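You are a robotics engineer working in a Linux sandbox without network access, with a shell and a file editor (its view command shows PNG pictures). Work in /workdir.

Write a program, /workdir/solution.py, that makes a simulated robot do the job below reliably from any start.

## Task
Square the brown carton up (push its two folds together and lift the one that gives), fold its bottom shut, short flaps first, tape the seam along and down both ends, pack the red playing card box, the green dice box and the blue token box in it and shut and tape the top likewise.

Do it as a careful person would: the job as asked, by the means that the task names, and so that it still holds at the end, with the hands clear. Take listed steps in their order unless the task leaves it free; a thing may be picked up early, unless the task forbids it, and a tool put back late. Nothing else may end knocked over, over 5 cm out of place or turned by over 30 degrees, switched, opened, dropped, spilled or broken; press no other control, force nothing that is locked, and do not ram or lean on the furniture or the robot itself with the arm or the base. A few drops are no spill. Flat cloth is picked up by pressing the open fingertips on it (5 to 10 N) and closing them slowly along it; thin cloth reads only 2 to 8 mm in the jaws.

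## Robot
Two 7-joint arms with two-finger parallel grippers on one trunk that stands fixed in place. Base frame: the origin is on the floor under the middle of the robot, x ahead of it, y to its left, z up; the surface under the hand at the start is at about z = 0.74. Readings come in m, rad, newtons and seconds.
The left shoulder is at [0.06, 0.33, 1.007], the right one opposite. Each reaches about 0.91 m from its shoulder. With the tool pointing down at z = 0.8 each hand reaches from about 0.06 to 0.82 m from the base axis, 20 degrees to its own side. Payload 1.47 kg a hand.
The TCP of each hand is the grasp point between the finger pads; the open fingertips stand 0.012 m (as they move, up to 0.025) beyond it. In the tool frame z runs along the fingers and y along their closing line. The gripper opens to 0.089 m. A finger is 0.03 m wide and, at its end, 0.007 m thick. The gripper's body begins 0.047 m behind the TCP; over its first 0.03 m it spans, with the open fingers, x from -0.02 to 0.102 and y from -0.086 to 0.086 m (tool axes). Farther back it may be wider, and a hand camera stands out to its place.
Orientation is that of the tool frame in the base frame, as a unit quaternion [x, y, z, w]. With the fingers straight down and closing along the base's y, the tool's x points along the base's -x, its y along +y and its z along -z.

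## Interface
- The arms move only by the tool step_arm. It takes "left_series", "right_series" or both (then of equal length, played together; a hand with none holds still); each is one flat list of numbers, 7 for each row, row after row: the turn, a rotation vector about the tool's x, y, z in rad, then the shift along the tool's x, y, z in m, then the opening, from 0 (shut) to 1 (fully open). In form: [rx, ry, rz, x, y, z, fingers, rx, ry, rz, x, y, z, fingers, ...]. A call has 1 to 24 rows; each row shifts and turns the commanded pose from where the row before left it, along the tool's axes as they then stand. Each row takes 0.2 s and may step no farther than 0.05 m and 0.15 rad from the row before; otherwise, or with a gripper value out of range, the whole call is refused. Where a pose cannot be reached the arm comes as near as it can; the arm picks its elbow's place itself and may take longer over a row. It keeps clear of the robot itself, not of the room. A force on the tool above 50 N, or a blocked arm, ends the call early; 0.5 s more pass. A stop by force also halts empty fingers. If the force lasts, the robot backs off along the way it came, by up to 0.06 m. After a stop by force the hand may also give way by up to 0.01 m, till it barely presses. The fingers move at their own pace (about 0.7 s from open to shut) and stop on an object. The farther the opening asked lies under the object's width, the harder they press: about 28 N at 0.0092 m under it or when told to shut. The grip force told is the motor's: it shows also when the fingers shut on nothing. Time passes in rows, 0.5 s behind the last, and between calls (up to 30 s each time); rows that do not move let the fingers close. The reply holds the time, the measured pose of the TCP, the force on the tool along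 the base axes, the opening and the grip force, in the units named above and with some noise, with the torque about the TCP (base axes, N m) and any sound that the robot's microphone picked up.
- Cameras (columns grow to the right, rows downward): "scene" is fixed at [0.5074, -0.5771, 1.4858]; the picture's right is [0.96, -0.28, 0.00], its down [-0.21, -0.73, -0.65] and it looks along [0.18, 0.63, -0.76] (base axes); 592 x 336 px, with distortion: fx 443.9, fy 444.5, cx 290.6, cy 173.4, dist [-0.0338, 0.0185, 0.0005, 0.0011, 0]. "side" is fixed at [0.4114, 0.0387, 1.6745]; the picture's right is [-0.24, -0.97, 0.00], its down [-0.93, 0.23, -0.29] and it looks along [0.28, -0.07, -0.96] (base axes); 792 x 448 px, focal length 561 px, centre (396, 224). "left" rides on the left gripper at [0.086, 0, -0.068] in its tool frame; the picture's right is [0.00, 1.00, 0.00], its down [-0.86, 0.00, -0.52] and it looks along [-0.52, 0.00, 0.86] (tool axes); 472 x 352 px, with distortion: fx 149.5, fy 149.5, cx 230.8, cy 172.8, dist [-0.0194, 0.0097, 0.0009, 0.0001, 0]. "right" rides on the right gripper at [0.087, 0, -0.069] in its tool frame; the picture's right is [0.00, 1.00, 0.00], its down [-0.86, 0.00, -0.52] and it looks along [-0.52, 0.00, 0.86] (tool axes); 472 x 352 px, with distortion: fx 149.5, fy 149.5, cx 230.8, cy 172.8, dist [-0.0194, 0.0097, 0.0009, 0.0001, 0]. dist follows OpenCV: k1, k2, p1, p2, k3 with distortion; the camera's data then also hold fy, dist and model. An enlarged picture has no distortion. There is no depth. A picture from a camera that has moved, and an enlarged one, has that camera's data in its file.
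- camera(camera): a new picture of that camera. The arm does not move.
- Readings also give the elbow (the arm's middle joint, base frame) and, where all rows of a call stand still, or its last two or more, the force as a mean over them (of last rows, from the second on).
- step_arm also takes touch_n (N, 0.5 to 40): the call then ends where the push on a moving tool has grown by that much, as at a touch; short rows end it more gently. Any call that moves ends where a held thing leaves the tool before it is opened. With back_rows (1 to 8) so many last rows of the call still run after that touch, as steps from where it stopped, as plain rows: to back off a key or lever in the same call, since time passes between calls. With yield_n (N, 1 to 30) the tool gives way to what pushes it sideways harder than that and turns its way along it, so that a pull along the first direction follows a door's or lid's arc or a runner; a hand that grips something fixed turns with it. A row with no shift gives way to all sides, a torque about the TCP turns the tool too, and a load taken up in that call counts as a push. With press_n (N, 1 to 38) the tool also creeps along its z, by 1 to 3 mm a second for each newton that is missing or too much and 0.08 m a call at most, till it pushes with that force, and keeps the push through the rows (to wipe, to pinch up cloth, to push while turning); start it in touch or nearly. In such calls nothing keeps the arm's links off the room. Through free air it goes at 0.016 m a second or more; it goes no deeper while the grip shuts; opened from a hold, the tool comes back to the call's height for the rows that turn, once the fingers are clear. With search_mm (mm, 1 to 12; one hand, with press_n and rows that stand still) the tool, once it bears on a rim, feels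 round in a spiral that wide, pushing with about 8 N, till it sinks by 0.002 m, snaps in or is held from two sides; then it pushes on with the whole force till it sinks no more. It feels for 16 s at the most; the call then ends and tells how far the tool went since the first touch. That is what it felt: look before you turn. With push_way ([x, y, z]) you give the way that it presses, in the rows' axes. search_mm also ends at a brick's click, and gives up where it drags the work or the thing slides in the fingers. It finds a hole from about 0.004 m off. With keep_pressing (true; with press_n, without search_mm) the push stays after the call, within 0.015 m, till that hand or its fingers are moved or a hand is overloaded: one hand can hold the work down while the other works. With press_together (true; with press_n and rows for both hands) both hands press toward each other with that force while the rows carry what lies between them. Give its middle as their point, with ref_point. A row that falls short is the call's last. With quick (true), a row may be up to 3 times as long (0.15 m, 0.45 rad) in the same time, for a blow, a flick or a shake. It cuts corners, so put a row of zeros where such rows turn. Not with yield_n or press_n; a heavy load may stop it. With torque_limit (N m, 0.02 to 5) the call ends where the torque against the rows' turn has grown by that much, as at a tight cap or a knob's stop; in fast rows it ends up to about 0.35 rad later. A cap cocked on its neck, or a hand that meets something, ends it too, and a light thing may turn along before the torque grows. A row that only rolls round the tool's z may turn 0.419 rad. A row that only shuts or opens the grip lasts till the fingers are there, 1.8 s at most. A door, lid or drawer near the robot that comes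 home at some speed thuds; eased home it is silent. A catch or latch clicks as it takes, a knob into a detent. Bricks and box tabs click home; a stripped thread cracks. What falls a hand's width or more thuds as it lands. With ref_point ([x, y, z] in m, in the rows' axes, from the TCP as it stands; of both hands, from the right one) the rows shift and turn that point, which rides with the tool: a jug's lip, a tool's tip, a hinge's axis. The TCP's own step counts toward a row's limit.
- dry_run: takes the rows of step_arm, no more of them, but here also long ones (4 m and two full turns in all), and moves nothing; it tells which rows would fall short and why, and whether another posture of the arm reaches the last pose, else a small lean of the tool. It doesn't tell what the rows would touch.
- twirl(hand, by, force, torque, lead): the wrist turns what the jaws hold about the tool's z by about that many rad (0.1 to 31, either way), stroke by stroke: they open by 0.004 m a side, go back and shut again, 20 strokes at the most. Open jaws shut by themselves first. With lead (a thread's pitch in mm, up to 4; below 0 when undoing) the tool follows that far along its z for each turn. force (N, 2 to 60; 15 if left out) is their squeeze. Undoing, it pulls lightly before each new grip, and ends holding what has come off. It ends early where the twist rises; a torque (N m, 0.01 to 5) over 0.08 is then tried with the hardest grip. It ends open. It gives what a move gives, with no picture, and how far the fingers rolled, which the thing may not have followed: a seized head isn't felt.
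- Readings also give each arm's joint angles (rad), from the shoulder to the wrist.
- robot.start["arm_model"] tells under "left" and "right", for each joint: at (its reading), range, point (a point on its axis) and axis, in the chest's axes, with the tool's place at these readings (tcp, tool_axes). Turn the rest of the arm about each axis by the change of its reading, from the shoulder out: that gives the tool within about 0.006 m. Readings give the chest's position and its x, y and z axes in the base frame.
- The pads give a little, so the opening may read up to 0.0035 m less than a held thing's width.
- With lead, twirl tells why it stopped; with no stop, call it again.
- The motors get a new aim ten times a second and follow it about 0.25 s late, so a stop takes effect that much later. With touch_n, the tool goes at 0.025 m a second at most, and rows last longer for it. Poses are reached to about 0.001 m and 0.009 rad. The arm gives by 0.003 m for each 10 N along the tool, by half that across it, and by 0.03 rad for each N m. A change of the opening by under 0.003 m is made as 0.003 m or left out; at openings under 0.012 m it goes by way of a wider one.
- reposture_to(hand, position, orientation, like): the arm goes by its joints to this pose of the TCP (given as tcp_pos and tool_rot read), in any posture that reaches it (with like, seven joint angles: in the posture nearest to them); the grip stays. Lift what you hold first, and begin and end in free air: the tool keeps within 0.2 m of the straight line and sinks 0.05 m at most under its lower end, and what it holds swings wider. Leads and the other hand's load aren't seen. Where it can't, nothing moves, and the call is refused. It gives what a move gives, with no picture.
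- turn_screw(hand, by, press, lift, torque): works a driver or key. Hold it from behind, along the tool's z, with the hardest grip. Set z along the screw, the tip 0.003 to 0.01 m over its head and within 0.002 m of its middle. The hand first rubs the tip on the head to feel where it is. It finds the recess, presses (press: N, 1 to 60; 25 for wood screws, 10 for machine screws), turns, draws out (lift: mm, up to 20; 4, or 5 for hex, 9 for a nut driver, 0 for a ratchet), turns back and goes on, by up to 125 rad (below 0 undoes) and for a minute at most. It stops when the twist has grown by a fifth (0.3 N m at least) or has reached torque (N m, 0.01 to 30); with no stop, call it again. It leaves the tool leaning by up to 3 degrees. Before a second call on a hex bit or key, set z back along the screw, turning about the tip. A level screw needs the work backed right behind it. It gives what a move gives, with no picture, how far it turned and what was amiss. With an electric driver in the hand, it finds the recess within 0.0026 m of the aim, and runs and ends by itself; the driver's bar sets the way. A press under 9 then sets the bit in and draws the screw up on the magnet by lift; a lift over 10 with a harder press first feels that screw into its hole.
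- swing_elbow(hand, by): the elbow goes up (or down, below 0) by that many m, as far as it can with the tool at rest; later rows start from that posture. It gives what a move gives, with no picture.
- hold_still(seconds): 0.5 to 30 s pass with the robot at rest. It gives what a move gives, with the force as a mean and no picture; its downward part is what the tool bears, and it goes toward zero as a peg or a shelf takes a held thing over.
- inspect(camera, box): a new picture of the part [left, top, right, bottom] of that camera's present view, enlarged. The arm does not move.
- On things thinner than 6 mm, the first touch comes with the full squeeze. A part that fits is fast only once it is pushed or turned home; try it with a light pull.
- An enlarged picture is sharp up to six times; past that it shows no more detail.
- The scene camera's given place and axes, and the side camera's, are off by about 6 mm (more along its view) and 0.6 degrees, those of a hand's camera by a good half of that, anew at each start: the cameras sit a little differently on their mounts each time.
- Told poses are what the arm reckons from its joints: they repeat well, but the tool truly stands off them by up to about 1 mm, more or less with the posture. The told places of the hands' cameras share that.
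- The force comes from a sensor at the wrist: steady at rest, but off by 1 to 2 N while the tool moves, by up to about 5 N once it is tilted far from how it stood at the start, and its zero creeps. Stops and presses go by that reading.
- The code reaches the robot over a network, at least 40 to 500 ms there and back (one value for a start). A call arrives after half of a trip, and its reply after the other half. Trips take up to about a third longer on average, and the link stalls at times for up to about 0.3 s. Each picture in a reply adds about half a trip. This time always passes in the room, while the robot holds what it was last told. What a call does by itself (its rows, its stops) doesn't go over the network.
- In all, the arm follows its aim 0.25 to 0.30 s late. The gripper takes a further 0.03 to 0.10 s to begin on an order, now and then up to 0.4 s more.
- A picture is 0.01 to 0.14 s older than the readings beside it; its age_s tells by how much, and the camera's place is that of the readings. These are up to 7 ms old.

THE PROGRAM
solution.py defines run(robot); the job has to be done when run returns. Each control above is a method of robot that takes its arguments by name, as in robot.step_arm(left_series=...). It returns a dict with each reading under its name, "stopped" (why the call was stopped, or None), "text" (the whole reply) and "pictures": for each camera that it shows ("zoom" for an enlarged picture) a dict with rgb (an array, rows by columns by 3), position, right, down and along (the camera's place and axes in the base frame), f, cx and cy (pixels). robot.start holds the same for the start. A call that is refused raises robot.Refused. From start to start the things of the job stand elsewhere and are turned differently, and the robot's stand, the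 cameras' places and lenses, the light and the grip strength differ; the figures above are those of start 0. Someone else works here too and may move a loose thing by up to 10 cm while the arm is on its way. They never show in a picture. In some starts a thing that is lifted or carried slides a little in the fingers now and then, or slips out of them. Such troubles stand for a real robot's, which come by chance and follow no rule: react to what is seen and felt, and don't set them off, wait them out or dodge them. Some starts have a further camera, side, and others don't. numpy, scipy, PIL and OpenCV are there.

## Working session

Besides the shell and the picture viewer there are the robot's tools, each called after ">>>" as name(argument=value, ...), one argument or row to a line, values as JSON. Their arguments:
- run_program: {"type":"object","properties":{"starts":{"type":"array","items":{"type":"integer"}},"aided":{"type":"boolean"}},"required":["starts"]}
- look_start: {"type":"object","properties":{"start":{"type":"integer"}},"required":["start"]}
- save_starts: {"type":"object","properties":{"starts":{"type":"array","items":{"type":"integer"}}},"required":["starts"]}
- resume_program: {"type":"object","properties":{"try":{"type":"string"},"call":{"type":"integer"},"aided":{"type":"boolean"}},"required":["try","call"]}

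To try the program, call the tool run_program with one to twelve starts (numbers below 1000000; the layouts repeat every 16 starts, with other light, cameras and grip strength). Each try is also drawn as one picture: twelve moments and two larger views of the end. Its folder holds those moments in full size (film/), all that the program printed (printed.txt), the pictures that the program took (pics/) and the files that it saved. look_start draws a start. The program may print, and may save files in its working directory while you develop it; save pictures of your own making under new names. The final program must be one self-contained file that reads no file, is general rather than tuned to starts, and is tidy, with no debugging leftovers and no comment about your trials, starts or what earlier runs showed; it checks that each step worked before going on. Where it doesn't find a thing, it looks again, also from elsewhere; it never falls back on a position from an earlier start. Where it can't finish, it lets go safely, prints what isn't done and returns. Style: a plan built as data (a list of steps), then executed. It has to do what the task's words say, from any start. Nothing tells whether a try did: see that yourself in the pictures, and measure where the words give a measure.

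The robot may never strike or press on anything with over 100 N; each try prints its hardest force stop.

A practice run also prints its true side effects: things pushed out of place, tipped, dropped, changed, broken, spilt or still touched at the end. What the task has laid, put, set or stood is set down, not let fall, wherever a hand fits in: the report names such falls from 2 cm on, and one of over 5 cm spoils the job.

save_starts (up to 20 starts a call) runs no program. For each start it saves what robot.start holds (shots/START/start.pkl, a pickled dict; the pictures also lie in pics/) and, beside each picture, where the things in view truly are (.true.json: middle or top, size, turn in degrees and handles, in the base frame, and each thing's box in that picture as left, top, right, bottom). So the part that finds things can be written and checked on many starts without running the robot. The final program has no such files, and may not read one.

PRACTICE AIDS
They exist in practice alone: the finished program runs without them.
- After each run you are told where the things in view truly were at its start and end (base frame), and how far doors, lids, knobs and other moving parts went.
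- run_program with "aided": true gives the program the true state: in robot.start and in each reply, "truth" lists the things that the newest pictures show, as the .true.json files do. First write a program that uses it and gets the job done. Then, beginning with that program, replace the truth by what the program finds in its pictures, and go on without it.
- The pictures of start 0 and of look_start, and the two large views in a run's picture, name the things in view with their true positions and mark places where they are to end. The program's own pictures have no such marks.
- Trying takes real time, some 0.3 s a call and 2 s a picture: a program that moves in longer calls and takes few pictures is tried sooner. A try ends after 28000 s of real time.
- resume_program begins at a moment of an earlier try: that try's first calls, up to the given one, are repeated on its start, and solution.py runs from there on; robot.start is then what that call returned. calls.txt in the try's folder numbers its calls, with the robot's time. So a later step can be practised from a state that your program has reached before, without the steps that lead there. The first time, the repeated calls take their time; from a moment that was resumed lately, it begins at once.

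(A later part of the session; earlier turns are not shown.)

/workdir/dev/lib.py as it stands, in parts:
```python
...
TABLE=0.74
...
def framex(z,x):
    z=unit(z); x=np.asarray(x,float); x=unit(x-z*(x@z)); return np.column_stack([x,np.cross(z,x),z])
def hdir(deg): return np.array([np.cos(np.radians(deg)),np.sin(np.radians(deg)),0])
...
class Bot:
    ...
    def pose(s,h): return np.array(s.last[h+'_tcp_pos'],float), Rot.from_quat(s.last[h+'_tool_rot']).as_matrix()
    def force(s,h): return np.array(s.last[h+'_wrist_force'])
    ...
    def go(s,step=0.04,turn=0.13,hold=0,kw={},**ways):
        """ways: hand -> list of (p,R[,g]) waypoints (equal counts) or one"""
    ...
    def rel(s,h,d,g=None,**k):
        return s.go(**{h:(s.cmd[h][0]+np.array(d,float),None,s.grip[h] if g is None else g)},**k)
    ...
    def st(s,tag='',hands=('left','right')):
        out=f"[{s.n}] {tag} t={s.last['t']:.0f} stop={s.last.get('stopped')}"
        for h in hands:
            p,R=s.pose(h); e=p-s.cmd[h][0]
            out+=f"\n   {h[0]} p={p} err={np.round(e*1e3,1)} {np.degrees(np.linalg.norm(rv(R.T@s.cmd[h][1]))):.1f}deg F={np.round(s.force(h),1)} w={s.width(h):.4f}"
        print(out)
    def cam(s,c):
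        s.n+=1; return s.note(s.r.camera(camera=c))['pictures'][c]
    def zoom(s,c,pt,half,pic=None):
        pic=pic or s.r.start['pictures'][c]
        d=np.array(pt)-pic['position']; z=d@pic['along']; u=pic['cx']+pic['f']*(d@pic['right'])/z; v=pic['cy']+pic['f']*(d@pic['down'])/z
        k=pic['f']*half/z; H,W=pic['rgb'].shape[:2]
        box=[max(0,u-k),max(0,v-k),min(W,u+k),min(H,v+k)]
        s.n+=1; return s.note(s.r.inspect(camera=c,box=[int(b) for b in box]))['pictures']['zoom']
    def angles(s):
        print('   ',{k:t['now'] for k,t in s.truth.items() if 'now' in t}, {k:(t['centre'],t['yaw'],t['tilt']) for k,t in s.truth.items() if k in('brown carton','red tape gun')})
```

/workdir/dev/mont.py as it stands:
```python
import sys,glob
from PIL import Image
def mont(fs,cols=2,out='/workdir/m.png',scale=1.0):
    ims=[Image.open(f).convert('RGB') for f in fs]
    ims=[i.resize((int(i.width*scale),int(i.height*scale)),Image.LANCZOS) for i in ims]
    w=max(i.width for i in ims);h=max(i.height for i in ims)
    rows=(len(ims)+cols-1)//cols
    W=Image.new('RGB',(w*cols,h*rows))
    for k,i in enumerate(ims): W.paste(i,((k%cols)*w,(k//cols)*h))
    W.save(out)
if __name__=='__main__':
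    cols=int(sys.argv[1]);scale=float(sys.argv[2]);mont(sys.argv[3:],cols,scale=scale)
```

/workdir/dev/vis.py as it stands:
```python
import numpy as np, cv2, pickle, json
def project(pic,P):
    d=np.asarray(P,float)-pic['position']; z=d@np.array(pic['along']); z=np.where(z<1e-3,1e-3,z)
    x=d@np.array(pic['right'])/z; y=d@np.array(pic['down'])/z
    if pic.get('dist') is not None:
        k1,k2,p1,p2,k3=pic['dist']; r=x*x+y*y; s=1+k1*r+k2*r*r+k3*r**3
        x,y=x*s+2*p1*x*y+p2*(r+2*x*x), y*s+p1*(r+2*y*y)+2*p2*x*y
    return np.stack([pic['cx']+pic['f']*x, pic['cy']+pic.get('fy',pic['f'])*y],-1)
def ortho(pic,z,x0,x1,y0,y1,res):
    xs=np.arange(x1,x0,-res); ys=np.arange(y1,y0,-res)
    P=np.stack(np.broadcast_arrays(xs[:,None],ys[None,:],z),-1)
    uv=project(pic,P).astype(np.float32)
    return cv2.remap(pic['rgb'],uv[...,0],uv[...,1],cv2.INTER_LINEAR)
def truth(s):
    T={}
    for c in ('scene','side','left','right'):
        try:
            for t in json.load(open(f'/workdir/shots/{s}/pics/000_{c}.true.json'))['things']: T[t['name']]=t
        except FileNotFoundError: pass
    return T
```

View /workdir/m.png

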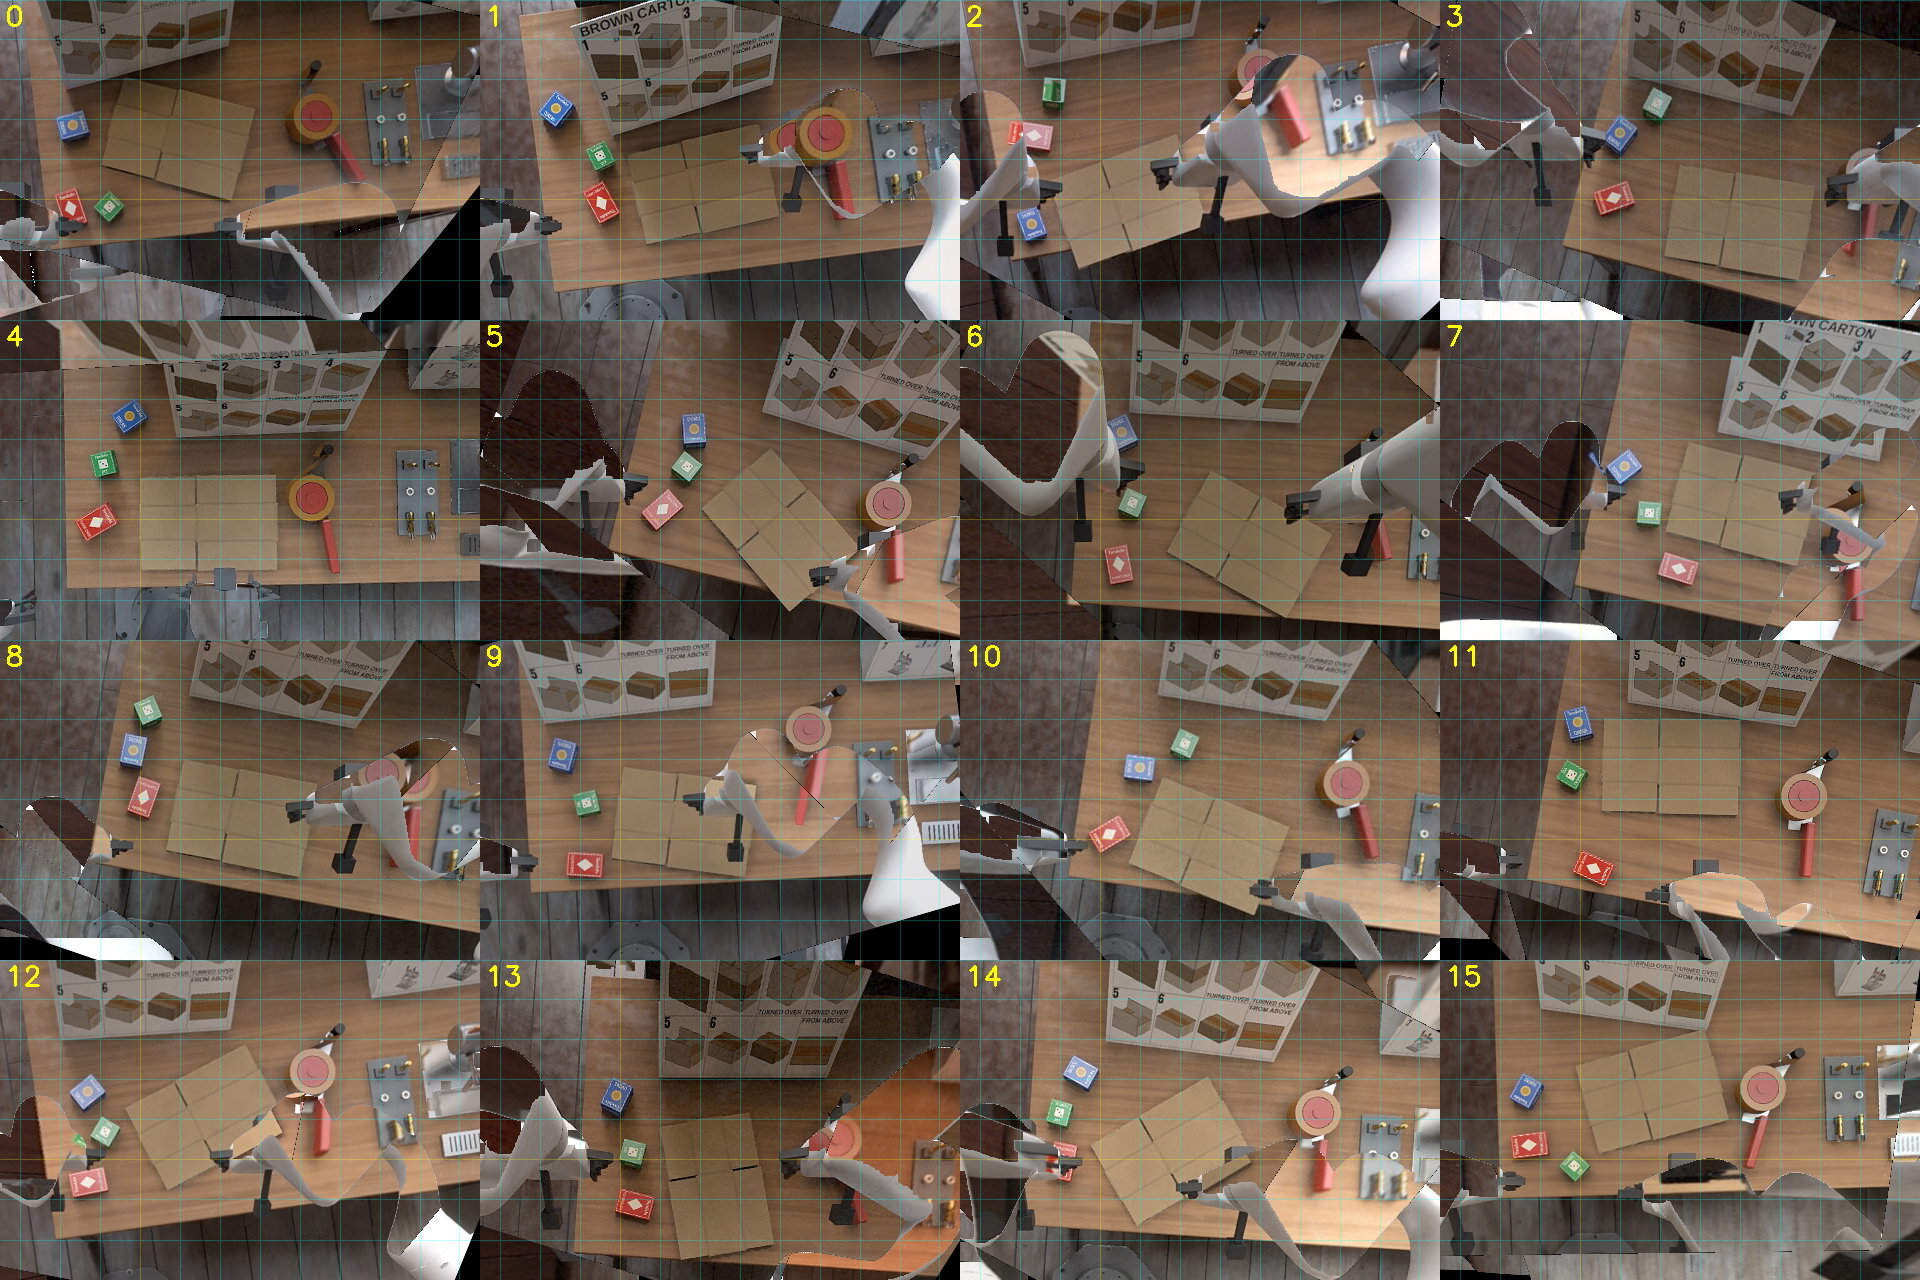

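```bash
cd /workdir
cat > solution.py <<'E'
import sys,time; sys.path.insert(0,'/workdir/dev')
from lib import *
def run(robot):
    b=Bot(robot)
    T=b.truth['brown carton']; u=hdir(T['yaw']); h=np.cross(Z,u); O=np.array(T['centre']); O[2]=TABLE
    P=lambda a,z,hh=0: O+a*u+z*Z+hh*h
    def tool(tilt,sgn):  # sgn=+1 hand at +u end
        return framex(-Z*np.cos(np.radians(tilt))-sgn*u*np.sin(np.radians(tilt)),-h)
    def at(pt,R,sgn):  # inner corner of the tip at pt
        yy=R[:,1]*np.sign(R[:,1]@(-sgn*u))
        return (pt-0.0245*R[:,2]-0.006*yy,R,0)
    RL=tool(25,-1); RR=tool(25,1)
    b.go(left=at(P(-0.115,0.08),RL,-1),right=at(P(0.255,0.08),RR,1))
    b.go(left=at(P(-0.115,0.002),RL,-1),right=at(P(0.255,0.002),RR,1)); b.st()
    b.go(left=at(P(-0.099,0.002),RL,-1),step=0.005)
    b.go(right=at(P(0.22,0.002),RR,1),step=0.002,kw=dict(touch_n=4)); b.st(); b.angles()
    b.zoom('scene',P(0.24,0.02),0.06)
    p0=b.cmd['right'][0]
    r=0.139; a0=np.radians(2)
    for a in (4,7,10,15,22,30,45,60,75,90):
        a1=np.radians(a)
        b.go(right=(p0+u*(r*(np.cos(a1)-np.cos(a0))-0.001)+Z*r*(np.sin(a1)-np.sin(a0)),RR,0),step=0.008)
        print(a,np.round(b.force('left'),1),np.round(b.force('right'),1),b.truth['left wall']['now'],b.truth['brown carton']['centre'],b.truth['brown carton']['tilt'])
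        if a in (30,90): b.cam('scene')
    b.rel('right',0.1*u,step=0.01); b.angles()
    robot.hold_still(seconds=5); b.cam('scene'); b.angles()
E
```

```text
(no output)
```

>>> run_program(
  starts=[9],
  aided=true,
)

```text
start 9: the program ran to its end; ended at 33 s after 20 calls; force stops 1, the hardest at 77 N; side effects: prize dice is still touched; picture: runs/006_start9/film.png
truly, at the start (base frame, m): brown carton middle [0.554, -0.09, 0.742], turned -97.0 degrees; red playing card box middle [0.437, 0.085, 0.75], turned 177.0 degrees; brown carton inside top [0.515, -0.085, 0.813], turned -97.0 degrees; green dice box middle [0.586, 0.078, 0.758], turned -167.0 degrees; blue token box middle [0.704, 0.138, 0.756], turned 75.0 degrees; brown carton back wall middle [0.536, -0.229, 0.751], turned to 178.0 degrees (shut 90.0, open 0.0); brown carton back bottom flap middle [0.455, -0.219, 0.751], turned to 0.0 degrees (shut 90.0, open 0.0); brown carton back top flap middle [0.616, -0.24, 0.751], turned to 0.0 degrees (shut 90.0, open 0.0); brown carton right top flap middle [0.609, -0.269, 0.744], turned to -0.0 degrees (shut 90.0, open 0.0); brown carton left wall middle [0.558, -0.06, 0.748], turned to 2.0 degrees (shut 90.0, open 0.0); brown carton front bottom flap middle [0.473, -0.08, 0.742], turned to 0.0 degrees (shut 90.0, open 0.0); brown carton front top flap middle [0.635, -0.101, 0.742], turned to 0.0 degrees (shut 90.0, open 0.0); brown carton left bottom flap middle [0.481, -0.05, 0.748], turned to 0.0 degrees (shut 90.0, open 0.0); brown carton left top flap middle [0.635, -0.07, 0.748], turned to 0.0 degrees (shut 90.0, open 0.0); red tape gun middle [0.72, -0.455, 0.769], turned -10.0 degrees; valve spool middle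 [0.561, -0.615, 0.764], turned -87.0 degrees
truly, at the end (base frame, m): brown carton middle [0.554, -0.09, 0.742], turned -97.0 degrees; red playing card box middle [0.437, 0.085, 0.75], turned 177.0 degrees; brown carton inside top [0.515, -0.085, 0.814], turned -97.0 degrees; green dice box middle [0.586, 0.078, 0.758], turned -167.0 degrees; blue token box middle [0.704, 0.138, 0.756], turned 75.0 degrees; brown carton left wall middle [0.558, -0.06, 0.748], turned to 2.0 degrees (shut 90.0, open 0.0); brown carton left top flap middle [0.635, -0.069, 0.748], turned to 0.0 degrees (shut 90.0, open 0.0); brown carton left bottom flap middle [0.481, -0.05, 0.748], turned to 0.0 degrees (shut 90.0, open 0.0); brown carton front top flap middle [0.635, -0.1, 0.742], turned to -0.0 degrees (shut 90.0, open 0.0); brown carton front bottom flap middle [0.473, -0.08, 0.742], turned to -0.0 degrees (shut 90.0, open 0.0); brown carton right wall middle [0.533, -0.259, 0.744], turned to 2.0 degrees (shut 90.0, open 0.0); brown carton back wall middle [0.537, -0.229, 0.751], turned to 178.0 degrees (shut 90.0, open 0.0); brown carton right top flap middle [0.61, -0.268, 0.744], turned to -0.0 degrees (shut 90.0, open 0.0); brown carton back top flap middle [0.617, -0.239, 0.751], turned to 0.0 degrees (shut 90.0, open 0.0); brown carton back bottom flap middle [0.456, -0.219, 0.751], turned to 0.0 degrees (shut 90.0, open 0.0); red tape gun middle [0.72, -0.455, 0.769], turned -10.0 degrees
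truly, parts that move: brown carton back wall turns from 90 (shut) to 0 (open) degrees: 178 at the start, 178 to 178 on the way, 178 at the end; brown carton back bottom flap turns from 90 (shut) to 0 (open) degrees: 0 at the start, 0 to 0 on the way, 0 at the end; brown carton back top flap turns from 90 (shut) to 0 (open) degrees: 0 at the start, 0 to 0 on the way, 0 at the end; brown carton right top flap turns from 90 (shut) to 0 (open) degrees: -0 at the start, -0 to -0 on the way, -0 at the end; brown carton left wall turns from 90 (shut) to 0 (open) degrees: 2 at the start, 2 to 2 on the way, 2 at the end; brown carton front bottom flap turns from 90 (shut) to 0 (open) degrees: 0 at the start, 0 to 0 on the way, -0 at the end; brown carton front top flap turns from 90 (shut) to 0 (open) degrees: 0 at the start, 0 to 0 on the way, -0 at the end; brown carton left bottom flap turns from 90 (shut) to 0 (open) degrees: 0 at the start, 0 to 0 on the way, 0 at the end
[2]  t=4 stop=stopped in row 2 (left hand): the force on the tool passed its limit at 77 N (the readings are from after the stop); the commanded pose is now the measured one
   l p=[0.5697 0.0385 0.7941] err=[0. 0. 0.] 0.0deg F=[ 0.1 -0.6  0.6] w=0.0000
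   r p=[ 0.521  -0.3594  0.7921] err=[0. 0. 0.] 0.0deg F=[ 1.  -1.4 -0.7] w=0.0000
[4]  t=11 stop=stopped in row 19 (right hand): the force on the tool changed by as much as was asked; the commanded pose now lies on the row's line, as far along as the tool got
   l p=[0.5698 0.025  0.7669] err=[1.8 1.1 5.2] 0.7deg F=[-0.2  1.   1.9] w=0.0000
   r p=[ 0.5243 -0.3344  0.7718] err=[0. 0. 0.] 0.0deg F=[ 0.9 -0.8  0.7] w=0.0000
    {'back wall': 178.0, 'back bottom flap': 0.0, 'back top flap': 0.0, 'right top flap': -0.0, 'left wall': 2.0, 'front bottom flap': 0.0, 'front top flap': 0.0, 'left bottom flap': 0.0, 'left top flap': 0.0} {'brown carton': ([0.554, -0.089, 0.744], -97.0, 1), 'red tape gun': ([0.72, -0.455, 0.769], -10.0, 0)}
4 [0.2 0.  1.7] [ 0.9 -0.6  0.2] 2.0 [0.554, -0.09, 0.744] 1
7 [ 0.2 -0.4  1.6] [ 0.9 -0.5  0.3] 2.0 [0.554, -0.09, 0.744] 1
10 [-0.2  0.5  3.3] [ 1.  -0.6  0.5] 2.0 [0.554, -0.09, 0.742] 0
15 [0.1 0.7 2.4] [ 0.9 -0.5  0.2] 2.0 [0.554, -0.09, 0.742] 0
22 [0.6 0.2 2.2] [ 1.2 -0.5  0.2] 2.0 [0.554, -0.09, 0.742] 0
30 [0.2 0.3 2.5] [ 1.  -0.6  0.3] 2.0 [0.554, -0.09, 0.742] 0
45 [0.3 0.1 2.4] [ 1.  -0.4  0.1] 2.0 [0.554, -0.09, 0.742] 0
60 [0.2 0.2 2.5] [ 1.  -0.6  0.2] 2.0 [0.554, -0.09, 0.742] 0
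75 [0.2 0.2 2.4] [ 1.1 -0.5  0.3] 2.0 [0.554, -0.09, 0.742] 0
90 [0.3 0.1 2.4] [ 1.1 -0.6  0.4] 2.0 [0.554, -0.09, 0.742] 0
    {'back wall': 178.0, 'back bottom flap': 0.0, 'back top flap': 0.0, 'right top flap': -0.0, 'left wall': 2.0, 'front bottom flap': -0.0, 'front top flap': -0.0, 'left bottom flap': 0.0, 'left top flap': 0.0, 'right wall': 2.0} {'brown carton': ([0.554, -0.09, 0.742], -97.0, 0), 'red tape gun': ([0.72, -0.455, 0.769], -10.0, 0)}
    {'back wall': 178.0, 'back bottom flap': 0.0, 'back top flap': 0.0, 'right top flap': -0.0, 'left wall': 2.0, 'front bottom flap': -0.0, 'front top flap': -0.0, 'left bottom flap': 0.0, 'left top flap': 0.0, 'right wall': 2.0} {'brown carton': ([0.554, -0.09, 0.742], -97.0, 0), 'red tape gun': ([0.72, -0.455, 0.769], -10.0, 0)}
```

```bash
cd /workdir; cat > solution.py <<'E'
import sys,time; sys.path.insert(0,'/workdir/dev')
from lib import *
def run(robot):
    b=Bot(robot)
    T=b.truth['brown carton']; u=hdir(T['yaw']); h=np.cross(Z,u); O=np.array(T['centre']); O[2]=TABLE
    P=lambda a,z,hh=0: O+a*u+z*Z+hh*h
    def tool(tilt,sgn):  # sgn=+1 hand at +u end
        return framex(-Z*np.cos(np.radians(tilt))-sgn*u*np.sin(np.radians(tilt)),-h)
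    def at(pt,R,sgn):  # inner corner of the tip at pt
        yy=R[:,1]*np.sign(R[:,1]@(-sgn*u))
        return (pt-0.0245*R[:,2]-0.006*yy,R,0)
    RL=tool(0,-1); RR=tool(25,1)
    b.go(left=at(P(-0.115,0.08),RL,-1),right=at(P(0.255,0.08),RR,1))
    b.go(left=at(P(-0.115,0.002),RL,-1),right=at(P(0.255,0.002),RR,1))
    b.go(left=at(P(-0.099,0.002),RL,-1),step=0.005)
    b.go(right=at(P(0.22,0.002),RR,1),step=0.002,kw=dict(touch_n=4)); b.st()
    b.zoom('scene',P(0.24,0.02),0.06)
    p0=b.cmd['right'][0]
    r=0.139; a0=np.radians(2)
    for a in (4,7,10,15,22,30,45):
        a1=np.radians(a)
        b.go(right=(p0+u*(r*(np.cos(a1)-np.cos(a0))-0.001)+Z*r*(np.sin(a1)-np.sin(a0)),RR,0),step=0.008)
        print(a,np.round(b.force('left'),1),np.round(b.force('right'),1),b.truth['left wall']['now'],b.truth['brown carton']['centre'],b.truth['brown carton']['tilt'])
        if a in (10,45): b.cam('scene')
    b.rel('left',-0.01*u+0.15*Z,step=0.02); b.angles()
    b.rel('right',0.1*u,step=0.01); b.angles()
    robot.hold_still(seconds=5); b.cam('scene'); b.angles()
E
```

```text
(no output)
```

>>> run_program(
  starts=[9],
  aided=true,
)

```text
start 9: the program ran to its end; ended at 29 s after 18 calls; force stops 0; side effects: none; picture: runs/007_start9/film.png
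truly, at the start (base frame, m): brown carton middle [0.554, -0.09, 0.742], turned -97.0 degrees; red playing card box middle [0.437, 0.085, 0.75], turned 177.0 degrees; brown carton inside top [0.515, -0.085, 0.813], turned -97.0 degrees; green dice box middle [0.586, 0.078, 0.758], turned -167.0 degrees; blue token box middle [0.704, 0.138, 0.756], turned 75.0 degrees; brown carton back wall middle [0.536, -0.229, 0.751], turned to 178.0 degrees (shut 90.0, open 0.0); brown carton back bottom flap middle [0.455, -0.219, 0.751], turned to 0.0 degrees (shut 90.0, open 0.0); brown carton back top flap middle [0.616, -0.24, 0.751], turned to 0.0 degrees (shut 90.0, open 0.0); brown carton right top flap middle [0.609, -0.269, 0.744], turned to -0.0 degrees (shut 90.0, open 0.0); brown carton left wall middle [0.558, -0.06, 0.748], turned to 2.0 degrees (shut 90.0, open 0.0); brown carton front bottom flap middle [0.473, -0.08, 0.742], turned to 0.0 degrees (shut 90.0, open 0.0); brown carton front top flap middle [0.635, -0.101, 0.742], turned to 0.0 degrees (shut 90.0, open 0.0); brown carton left bottom flap middle [0.481, -0.05, 0.748], turned to 0.0 degrees (shut 90.0, open 0.0); brown carton left top flap middle [0.635, -0.07, 0.748], turned to 0.0 degrees (shut 90.0, open 0.0); red tape gun middle [0.72, -0.455, 0.769], turned -10.0 degrees; valve spool middle [0.561, -0.615, 0.764], turned -87.0 degrees
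truly, at the end (base frame, m): brown carton middle [0.554, -0.093, 0.742], turned -98.0 degrees; red playing card box middle [0.437, 0.085, 0.75], turned 177.0 degrees; brown carton inside top [0.515, -0.087, 0.813], turned -98.0 degrees; green dice box middle [0.586, 0.078, 0.758], turned -167.0 degrees; blue token box middle [0.704, 0.138, 0.756], turned 75.0 degrees; brown carton left wall middle [0.558, -0.063, 0.748], turned to 2.0 degrees (shut 90.0, open 0.0); brown carton right wall middle [0.532, -0.261, 0.744], turned to 2.0 degrees (shut 90.0, open 0.0); brown carton left bottom flap middle [0.481, -0.053, 0.748], turned to 0.0 degrees (shut 90.0, open 0.0); brown carton right top flap middle [0.608, -0.271, 0.744], turned to -0.0 degrees (shut 90.0, open 0.0); brown carton left top flap middle [0.635, -0.073, 0.748], turned to 0.0 degrees (shut 90.0, open 0.0); brown carton right bottom flap middle [0.455, -0.251, 0.744], turned to -0.0 degrees (shut 90.0, open 0.0); brown carton back wall middle [0.536, -0.231, 0.751], turned to 178.0 degrees (shut 90.0, open 0.0); valve spool middle [0.561, -0.615, 0.764], turned -87.0 degrees; brown carton front bottom flap middle [0.473, -0.082, 0.742], turned to 0.0 degrees (shut 90.0, open 0.0); brown carton front top flap middle [0.635, -0.103, 0.742], turned to 0.0 degrees (shut 90.0, open 0.0); brown carton back top flap middle [0.616, -0.242, 0.751], turned to 0.0 degrees (shut 90.0, open 0.0)
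truly, parts that move: brown carton back wall turns from 90 (shut) to 0 (open) degrees: 178 at the start, 178 to 178 on the way, 178 at the end; brown carton back bottom flap turns from 90 (shut) to 0 (open) degrees: 0 at the start, 0 to 0 on the way, 0 at the end; brown carton back top flap turns from 90 (shut) to 0 (open) degrees: 0 at the start, 0 to 0 on the way, 0 at the end; brown carton right top flap turns from 90 (shut) to 0 (open) degrees: -0 at the start, -0 to -0 on the way, -0 at the end; brown carton left wall turns from 90 (shut) to 0 (open) degrees: 2 at the start, 2 to 2 on the way, 2 at the end; brown carton front bottom flap turns from 90 (shut) to 0 (open) degrees: 0 at the start, 0 to 0 on the way, 0 at the end; brown carton front top flap turns from 90 (shut) to 0 (open) degrees: 0 at the start, 0 to 0 on the way, 0 at the end; brown carton left bottom flap turns from 90 (shut) to 0 (open) degrees: 0 at the start, 0 to 0 on the way, 0 at the end
[4]  t=9 stop=stopped in row 4 (right hand): the force on the tool changed by as much as was asked; the commanded pose now lies on the row's line, as far along as the tool got
   l p=[0.5669 0.0146 0.7663] err=[ 0.1  0.4 -0.2] 0.2deg F=[-0.1  0.3  0. ] w=0.0000
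   r p=[ 0.5224 -0.355   0.764 ] err=[0. 0. 0.] 0.0deg F=[2.  0.7 3.1] w=0.0000
4 [0.  0.3 0. ] [ 1.  -0.6  0.2] 2.0 [0.554, -0.093, 0.742] 0
7 [-0.1  0.3  0. ] [ 0.8 -0.6  0.2] 2.0 [0.554, -0.093, 0.742] 0
10 [0.  0.3 0.1] [ 1.1 -0.5  0.2] 2.0 [0.554, -0.093, 0.742] 0
15 [-0.1  0.3  0. ] [ 1.2 -0.8  0.4] 2.0 [0.554, -0.093, 0.742] 0
22 [0.1 0.2 0. ] [ 1.  -0.4  0.2] 2.0 [0.554, -0.093, 0.742] 0
30 [0.  0.4 0.1] [ 1.3 -0.7  0.2] 2.0 [0.554, -0.093, 0.742] 0
45 [-0.1  0.2  0.1] [ 1.2 -0.5  0. ] 2.0 [0.554, -0.093, 0.742] 0
    {'back wall': 178.0, 'back bottom flap': 0.0, 'back top flap': 0.0, 'right top flap': -0.0, 'left wall': 2.0, 'front bottom flap': 0.0, 'front top flap': 0.0, 'left bottom flap': 0.0, 'left top flap': 0.0, 'right wall': 2.0} {'brown carton': ([0.554, -0.093, 0.742], -98.0, 0), 'red tape gun': ([0.72, -0.455, 0.769], -10.0, 0)}
    {'back wall': 178.0, 'back bottom flap': 0.0, 'back top flap': 0.0, 'right top flap': -0.0, 'left wall': 2.0, 'front bottom flap': 0.0, 'front top flap': 0.0, 'left bottom flap': 0.0, 'left top flap': 0.0, 'right wall': 2.0} {'brown carton': ([0.554, -0.093, 0.742], -98.0, 0), 'red tape gun': ([0.72, -0.455, 0.769], -10.0, 0)}
    {'back wall': 178.0, 'back bottom flap': 0.0, 'back top flap': 0.0, 'right top flap': -0.0, 'left wall': 2.0, 'front bottom flap': 0.0, 'front top flap': 0.0, 'left bottom flap': 0.0, 'left top flap': 0.0, 'right wall': 2.0} {'brown carton': ([0.554, -0.093, 0.742], -98.0, 0), 'red tape gun': ([0.72, -0.455, 0.769], -10.0, 0)}
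```

```bash
cd /workdir; python3 dev/mont.py 2 1 $(ls runs/007_start9/pics/*.png | tail -n +5)
```

```text
(no output)
```

View /workdir/m.png

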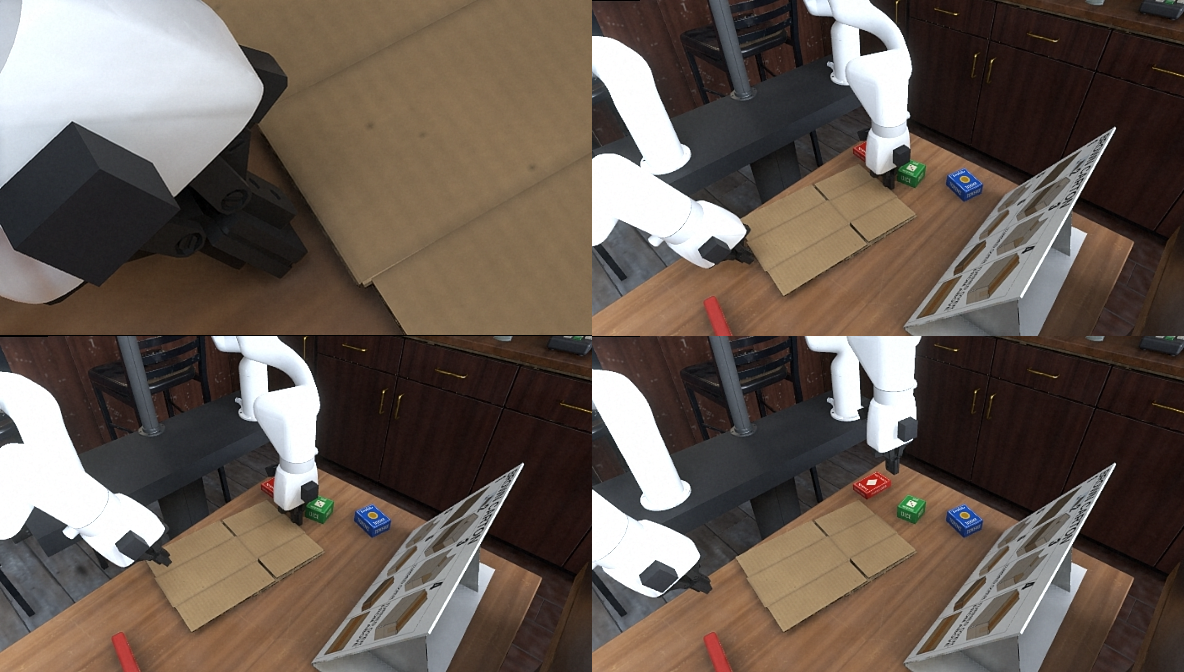

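```bash
cd /workdir; python3 - <<'E'
s=open('solution.py').read()
s=s.replace("right=at(P(0.255,0.002)","right=at(P(0.255,0.0075)").replace("P(0.22,0.002)","P(0.22,0.0075)").replace("-0.099","-0.102")
open('solution.py','w').write(s)
E
```

```text
(no output)
```

>>> run_program(
  starts=[9],
  aided=true,
)

```text
start 9: the program ran to its end; ended at 31 s after 18 calls; force stops 1, the hardest at 50 N; side effects: none; picture: runs/008_start9/film.png
truly, at the start (base frame, m): brown carton middle [0.554, -0.09, 0.742], turned -97.0 degrees; red playing card box middle [0.437, 0.085, 0.75], turned 177.0 degrees; brown carton inside top [0.515, -0.085, 0.813], turned -97.0 degrees; green dice box middle [0.586, 0.078, 0.758], turned -167.0 degrees; blue token box middle [0.704, 0.138, 0.756], turned 75.0 degrees; brown carton back wall middle [0.536, -0.229, 0.751], turned to 178.0 degrees (shut 90.0, open 0.0); brown carton back bottom flap middle [0.455, -0.219, 0.751], turned to 0.0 degrees (shut 90.0, open 0.0); brown carton back top flap middle [0.616, -0.24, 0.751], turned to 0.0 degrees (shut 90.0, open 0.0); brown carton right top flap middle [0.609, -0.269, 0.744], turned to -0.0 degrees (shut 90.0, open 0.0); brown carton left wall middle [0.558, -0.06, 0.748], turned to 2.0 degrees (shut 90.0, open 0.0); brown carton front bottom flap middle [0.473, -0.08, 0.742], turned to 0.0 degrees (shut 90.0, open 0.0); brown carton front top flap middle [0.635, -0.101, 0.742], turned to 0.0 degrees (shut 90.0, open 0.0); brown carton left bottom flap middle [0.481, -0.05, 0.748], turned to 0.0 degrees (shut 90.0, open 0.0); brown carton left top flap middle [0.635, -0.07, 0.748], turned to 0.0 degrees (shut 90.0, open 0.0); red tape gun middle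 [0.72, -0.455, 0.769], turned -10.0 degrees; valve spool middle [0.561, -0.615, 0.764], turned -87.0 degrees
truly, at the end (base frame, m): brown carton middle [0.554, -0.091, 0.742], turned -97.0 degrees; red playing card box middle [0.437, 0.085, 0.75], turned 177.0 degrees; brown carton inside top [0.515, -0.087, 0.814], turned -97.0 degrees; green dice box middle [0.586, 0.081, 0.758], turned -169.0 degrees; blue token box middle [0.704, 0.138, 0.756], turned 75.0 degrees; brown carton right wall middle [0.535, -0.26, 0.744], turned to 2.0 degrees (shut 90.0, open 0.0); brown carton left wall middle [0.558, -0.061, 0.748], turned to 2.0 degrees (shut 90.0, open 0.0); brown carton right bottom flap middle [0.458, -0.251, 0.744], turned to -0.1 degrees (shut 90.0, open 0.0); brown carton right top flap middle [0.612, -0.269, 0.744], turned to -0.1 degrees (shut 90.0, open 0.0); brown carton back wall middle [0.538, -0.23, 0.751], turned to 178.0 degrees (shut 90.0, open 0.0); brown carton left bottom flap middle [0.481, -0.052, 0.748], turned to 0.0 degrees (shut 90.0, open 0.0); brown carton left top flap middle [0.635, -0.07, 0.748], turned to 0.0 degrees (shut 90.0, open 0.0); brown carton back bottom flap middle [0.457, -0.221, 0.75], turned to 0.2 degrees (shut 90.0, open 0.0); brown carton back top flap middle [0.619, -0.24, 0.75], turned to 0.2 degrees (shut 90.0, open 0.0); brown carton front bottom flap middle [0.474, -0.082, 0.742], turned to -0.0 degrees (shut 90.0, open 0.0); brown carton front top flap middle [0.635, -0.101, 0.742], turned to -0.0 degrees (shut 90.0, open 0.0)
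truly, parts that move: brown carton back wall turns from 90 (shut) to 0 (open) degrees: 178 at the start, 178 to 178 on the way, 178 at the end; brown carton back bottom flap turns from 90 (shut) to 0 (open) degrees: 0 at the start, 0 to 0.2 on the way, 0.2 at the end; brown carton back top flap turns from 90 (shut) to 0 (open) degrees: 0 at the start, 0 to 0.2 on the way, 0.2 at the end; brown carton right top flap turns from 90 (shut) to 0 (open) degrees: -0 at the start, -0.1 to -0 on the way, -0.1 at the end; brown carton left wall turns from 90 (shut) to 0 (open) degrees: 2 at the start, 2 to 2 on the way, 2 at the end; brown carton front bottom flap turns from 90 (shut) to 0 (open) degrees: 0 at the start, 0 to 0 on the way, -0 at the end; brown carton front top flap turns from 90 (shut) to 0 (open) degrees: 0 at the start, 0 to 0 on the way, -0 at the end; brown carton left bottom flap turns from 90 (shut) to 0 (open) degrees: 0 at the start, 0 to 0 on the way, 0 at the end
[4]  t=11 stop=stopped in row 18 (right hand): the force on the tool changed by as much as was asked; the commanded pose now lies on the row's line, as far along as the tool got
   l p=[0.5658 0.0184 0.7654] err=[-1.4  1.2 -1.1] 0.3deg F=[0.1 0.9 0.1] w=0.0000
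   r p=[ 0.5242 -0.3335  0.7739] err=[0. 0. 0.] 0.0deg F=[ 0.9 -1.3  0.7] w=0.0000
4 [ 0.1  1.4 -0.6] [ 1.1 -2.  -0.3] 2.0 [0.554, -0.087, 0.744] 1
7 [ 0.1  2.  -0.6] [ 0.8 -2.3  0. ] 2.0 [0.554, -0.087, 0.746] 2
10 [ 0.1  1.9 -0.8] [ 0.7 -2.6  0.1] 2.0 [0.554, -0.086, 0.748] 3
15 [ 0.1  2.9 -0.5] [ 0.8 -3.2  0.2] 2.0 [0.554, -0.085, 0.751] 5
22 [ 0.5  4.3 -0.2] [ 0.4 -5.3  0.5] 2.0 [0.555, -0.083, 0.755] 8
30 [ 0.  -0.2 -0.1] [ 0.8 -0.3  0.4] 2.0 [0.554, -0.091, 0.742] 0
45 [ 0.  -0.2  0. ] [ 1.  -0.7  0.3] 2.0 [0.554, -0.091, 0.742] 0
    {'back wall': 178.0, 'back bottom flap': 0.2, 'back top flap': 0.2, 'right top flap': -0.1, 'left wall': 2.0, 'front bottom flap': -0.0, 'front top flap': -0.0, 'left bottom flap': 0.0, 'left top flap': 0.0, 'right wall': 2.0} {'brown carton': ([0.554, -0.091, 0.742], -97.0, 0), 'red tape gun': ([0.72, -0.455, 0.769], -10.0, 0)}
    {'back wall': 178.0, 'back bottom flap': 0.2, 'back top flap': 0.2, 'right top flap': -0.1, 'left wall': 2.0, 'front bottom flap': -0.0, 'front top flap': -0.0, 'left bottom flap': 0.0, 'left top flap': 0.0, 'right wall': 2.0} {'brown carton': ([0.554, -0.091, 0.742], -97.0, 0), 'red tape gun': ([0.72, -0.455, 0.769], -10.0, 0)}
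    {'back wall': 178.0, 'back bottom flap': 0.2, 'back top flap': 0.2, 'right top flap': -0.1, 'left wall': 2.0, 'front bottom flap': -0.0, 'front top flap': -0.0, 'left bottom flap': 0.0, 'left top flap': 0.0, 'right wall': 2.0} {'brown carton': ([0.554, -0.091, 0.742], -97.0, 0), 'red tape gun': ([0.72, -0.455, 0.769], -10.0, 0)}
```

```bash
cd /workdir; python3 dev/mont.py 2 1 $(ls runs/008_start9/pics/*.png | tail -n +5)
```

```text
(no output)
```

View /workdir/m.png

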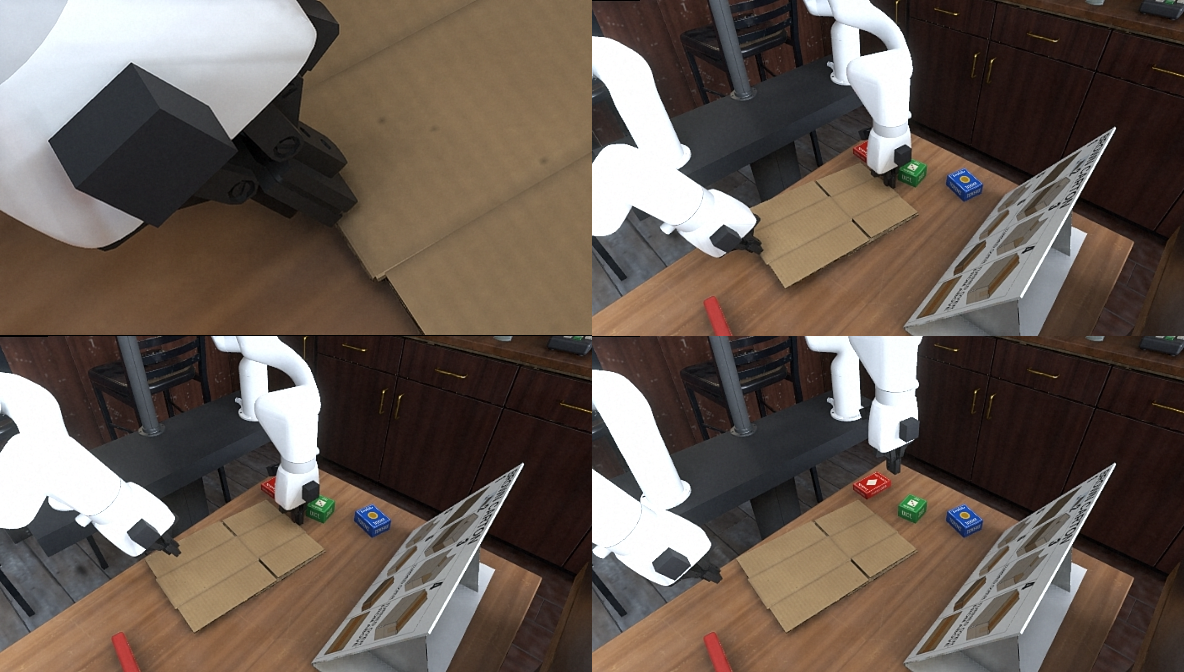

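```bash
cd /workdir; cat runs/008_start9/calls.txt | tr '\n' ';'; cat > solution.py <<'E'
import sys,time; sys.path.insert(0,'/workdir/dev')
from lib import *
def run(robot):
    b=Bot(robot)
    T=b.truth['brown carton']; u=hdir(T['yaw']); h=np.cross(Z,u); O=np.array(T['centre']); O[2]=TABLE
    P=lambda a,z,hh=0: O+a*u+z*Z+hh*h
    def tool(tilt,sgn):  # sgn=+1 hand at +u end
        return framex(-Z*np.cos(np.radians(tilt))-sgn*u*np.sin(np.radians(tilt)),-h)
    def at(pt,R,sgn):  # inner corner of the tip at pt
        yy=R[:,1]*np.sign(R[:,1]@(-sgn*u))
        return (pt-0.0245*R[:,2]-0.006*yy,R,0)
    def show(tag):
        e=lambda hd:np.round(1e3*np.array([(b.pose(hd)[0]-b.cmd[hd][0])@u,(b.pose(hd)[0]-b.cmd[hd][0])[2]]),1)
        f=lambda hd:np.round([b.force(hd)@u,b.force(hd)[2]],1)
        t=b.truth['brown carton']
        print(tag,f('left'),f('right'),e('left'),e('right'),b.truth['left wall']['now'],round((np.array(t['centre'])-O)@u,3),t['tilt'],(b.last['stopped'] or '')[:60])
    RL=tool(0,-1); RR=tool(10,1)
    b.go(left=at(P(-0.113,0.08),RL,-1),right=at(P(0.255,0.08),RR,1))
    b.go(left=at(P(-0.113,0.0045),RL,-1),right=at(P(0.255,0.004),RR,1))
    b.go(left=at(P(-0.095,0.0045),RL,-1),step=0.005)
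    b.go(right=at(P(0.22,0.004),RR,1),step=0.002,kw=dict(touch_n=6)); show('touch')
    b.rel('right',-0.002*u); show('pre')
    b.rel('right',0.025*Z-0.001*u,step=0.005); show('lift')
    for i in range(12):
        b.rel('right',-0.001*u); show(i)
        if b.truth['left wall']['now']>6 or b.last['stopped']: break
    b.zoom('scene',P(0.24,0.02),0.04)
    b.zoom('scene',P(-0.1,0.01),0.04)
E
```

```text
1 2.9 s step_arm;2 4.1 s step_arm;3 6.8 s step_arm;4 11.0 s step_arm;5 11.1 s inspect;6 12.2 s step_arm;7 13.1 s step_arm;8 14.0 s step_arm;9 14.1 s camera;10 15.2 s step_arm;11 16.5 s step_arm;12 18.6 s step_arm;13 20.3 s step_arm;14 20.4 s camera;15 22.7 s step_arm;16 25.4 s step_arm;17 31.0 s hold_still;18 31.1 s camera;
```

>>> run_program(
  starts=[9],
  aided=true,
)

```text
start 9: the program ran to its end; ended at 23 s after 20 calls; force stops 0; side effects: prize carton right is still touched; prize carton left is still touched; prize carton back is still touched; picture: runs/009_start9/film.png
truly, at the start (base frame, m): brown carton middle [0.554, -0.09, 0.742], turned -97.0 degrees; red playing card box middle [0.437, 0.085, 0.75], turned 177.0 degrees; brown carton inside top [0.515, -0.085, 0.813], turned -97.0 degrees; green dice box middle [0.586, 0.078, 0.758], turned -167.0 degrees; blue token box middle [0.704, 0.138, 0.756], turned 75.0 degrees; brown carton back wall middle [0.536, -0.229, 0.751], turned to 178.0 degrees (shut 90.0, open 0.0); brown carton back bottom flap middle [0.455, -0.219, 0.751], turned to 0.0 degrees (shut 90.0, open 0.0); brown carton back top flap middle [0.616, -0.24, 0.751], turned to 0.0 degrees (shut 90.0, open 0.0); brown carton right top flap middle [0.609, -0.269, 0.744], turned to -0.0 degrees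 (shut 90.0, open 0.0); brown carton left wall middle [0.558, -0.06, 0.748], turned to 2.0 degrees (shut 90.0, open 0.0); brown carton front bottom flap middle [0.473, -0.08, 0.742], turned to 0.0 degrees (shut 90.0, open 0.0); brown carton front top flap middle [0.635, -0.101, 0.742], turned to 0.0 degrees (shut 90.0, open 0.0); brown carton left bottom flap middle [0.481, -0.05, 0.748], turned to 0.0 degrees (shut 90.0, open 0.0); brown carton left top flap middle [0.635, -0.07, 0.748], turned to 0.0 degrees (shut 90.0, open 0.0); red tape gun middle [0.72, -0.455, 0.769], turned -10.0 degrees; valve spool middle [0.561, -0.615, 0.764], turned -87.0 degrees
truly, at the end (base frame, m): brown carton middle [0.556, -0.084, 0.749], turned -97.0 degrees; red playing card box middle [0.437, 0.085, 0.75], turned 177.0 degrees; brown carton inside top [0.518, -0.074, 0.821], turned -97.0 degrees; green dice box middle [0.586, 0.078, 0.758], turned -167.0 degrees; blue token box middle [0.704, 0.138, 0.756], turned 75.0 degrees; brown carton left wall middle [0.56, -0.054, 0.753], turned to 2.1 degrees (shut 90.0, open 0.0); brown carton right wall middle [0.535, -0.252, 0.764], turned to 2.0 degrees (shut 90.0, open 0.0); brown carton left top flap middle [0.637, -0.064, 0.753], turned to 0.0 degrees (shut 90.0, open 0.0); brown carton left bottom flap middle [0.483, -0.044, 0.753], turned to 0.0 degrees (shut 90.0, open 0.0); brown carton back wall middle [0.539, -0.222, 0.768], turned to 178.0 degrees (shut 90.0, open 0.0); brown carton right top flap middle [0.612, -0.262, 0.764], turned to -0.0 degrees (shut 90.0, open 0.0); brown carton right bottom flap middle [0.458, -0.242, 0.764], turned to -0.0 degrees (shut 90.0, open 0.0); brown carton front top flap middle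 [0.637, -0.094, 0.749], turned to 0.0 degrees (shut 90.0, open 0.0); brown carton front bottom flap middle [0.475, -0.074, 0.749], turned to 0.0 degrees (shut 90.0, open 0.0); brown carton back top flap middle [0.619, -0.232, 0.768], turned to 0.0 degrees (shut 90.0, open 0.0); brown carton back bottom flap middle [0.458, -0.212, 0.768], turned to 0.0 degrees (shut 90.0, open 0.0)
truly, parts that move: brown carton back wall turns from 90 (shut) to 0 (open) degrees: 178 at the start, 178 to 178 on the way, 178 at the end; brown carton back bottom flap turns from 90 (shut) to 0 (open) degrees: 0 at the start, 0 to 0 on the way, 0 at the end; brown carton back top flap turns from 90 (shut) to 0 (open) degrees: 0 at the start, 0 to 0 on the way, 0 at the end; brown carton right top flap turns from 90 (shut) to 0 (open) degrees: -0 at the start, -0 to -0 on the way, -0 at the end; brown carton left wall turns from 90 (shut) to 0 (open) degrees: 2 at the start, 2 to 2.1 on the way, 2.1 at the end; brown carton front bottom flap turns from 90 (shut) to 0 (open) degrees: 0 at the start, 0 to 0 on the way, 0 at the end; brown carton front top flap turns from 90 (shut) to 0 (open) degrees: 0 at the start, 0 to 0 on the way, 0 at the end; brown carton left bottom flap turns from 90 (shut) to 0 (open) degrees: 0 at the start, 0 to 0 on the way, 0 at the end
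touch [-1.1  0.5] [0.9 0. ] [-3.8 -0.3] [0. 0.] 2.0 0.001 0 stopped in row 11 (right hand): the force on the tool change
pre [-2.2  0.4] [3.2 0.5] [-4.2 -0.3] [ 1.2 -0.2] 2.0 0.001 0 
lift [-2.8  0.6] [ 2.8 -0.3] [-4.4 -0.3] [0.7 0.4] 2.0 0.0 4 
0 [-2.8  0.8] [ 3.4 -0.3] [-4.4 -0.3] [1.6 0.3] 2.0 0.0 4 
1 [-3.4  0.9] [4.2 0. ] [-5.  -0.3] [ 1.6 -0. ] 2.0 0.0 4 
2 [-3.8  1. ] [ 4.7 -0.1] [-5.4 -0.3] [ 2.1 -0.2] 2.0 -0.001 4 
3 [-4.5  1.1] [5.4 0. ] [-6.1 -0.3] [ 2.4 -0.4] 2.0 -0.002 4 
4 [-4.9  1. ] [5.8 0.1] [-6.4 -0.3] [ 2.9 -0.7] 2.0 -0.002 4 
5 [-5.5  1.1] [6.1 0.1] [-7.2 -0.4] [3.2 0.1] 2.0 -0.003 4 
6 [-6.2  1.5] [7.  0.2] [-7.7 -0.5] [ 3.5 -0.4] 2.0 -0.003 4 
7 [-6.7  1.3] [7.6 0.1] [-8.2 -0.5] [ 3.8 -0.7] 2.0 -0.004 4 
8 [-7.5  1.3] [8.6 0.3] [-9.1 -0.5] [ 4.  -0.5] 2.0 -0.005 4 
9 [-7.6  1.3] [8.6 0.2] [-9.2 -0.5] [ 5.  -0.4] 2.0 -0.005 4 
10 [-8.6  1.5] [9.5 0.3] [-9.8 -0.4] [ 4.9 -0.2] 2.0 -0.006 4 
11 [-8.6  1.4] [9.6 0.3] [-9.9 -0.4] [ 5.8 -0.2] 2.1 -0.006 4
```

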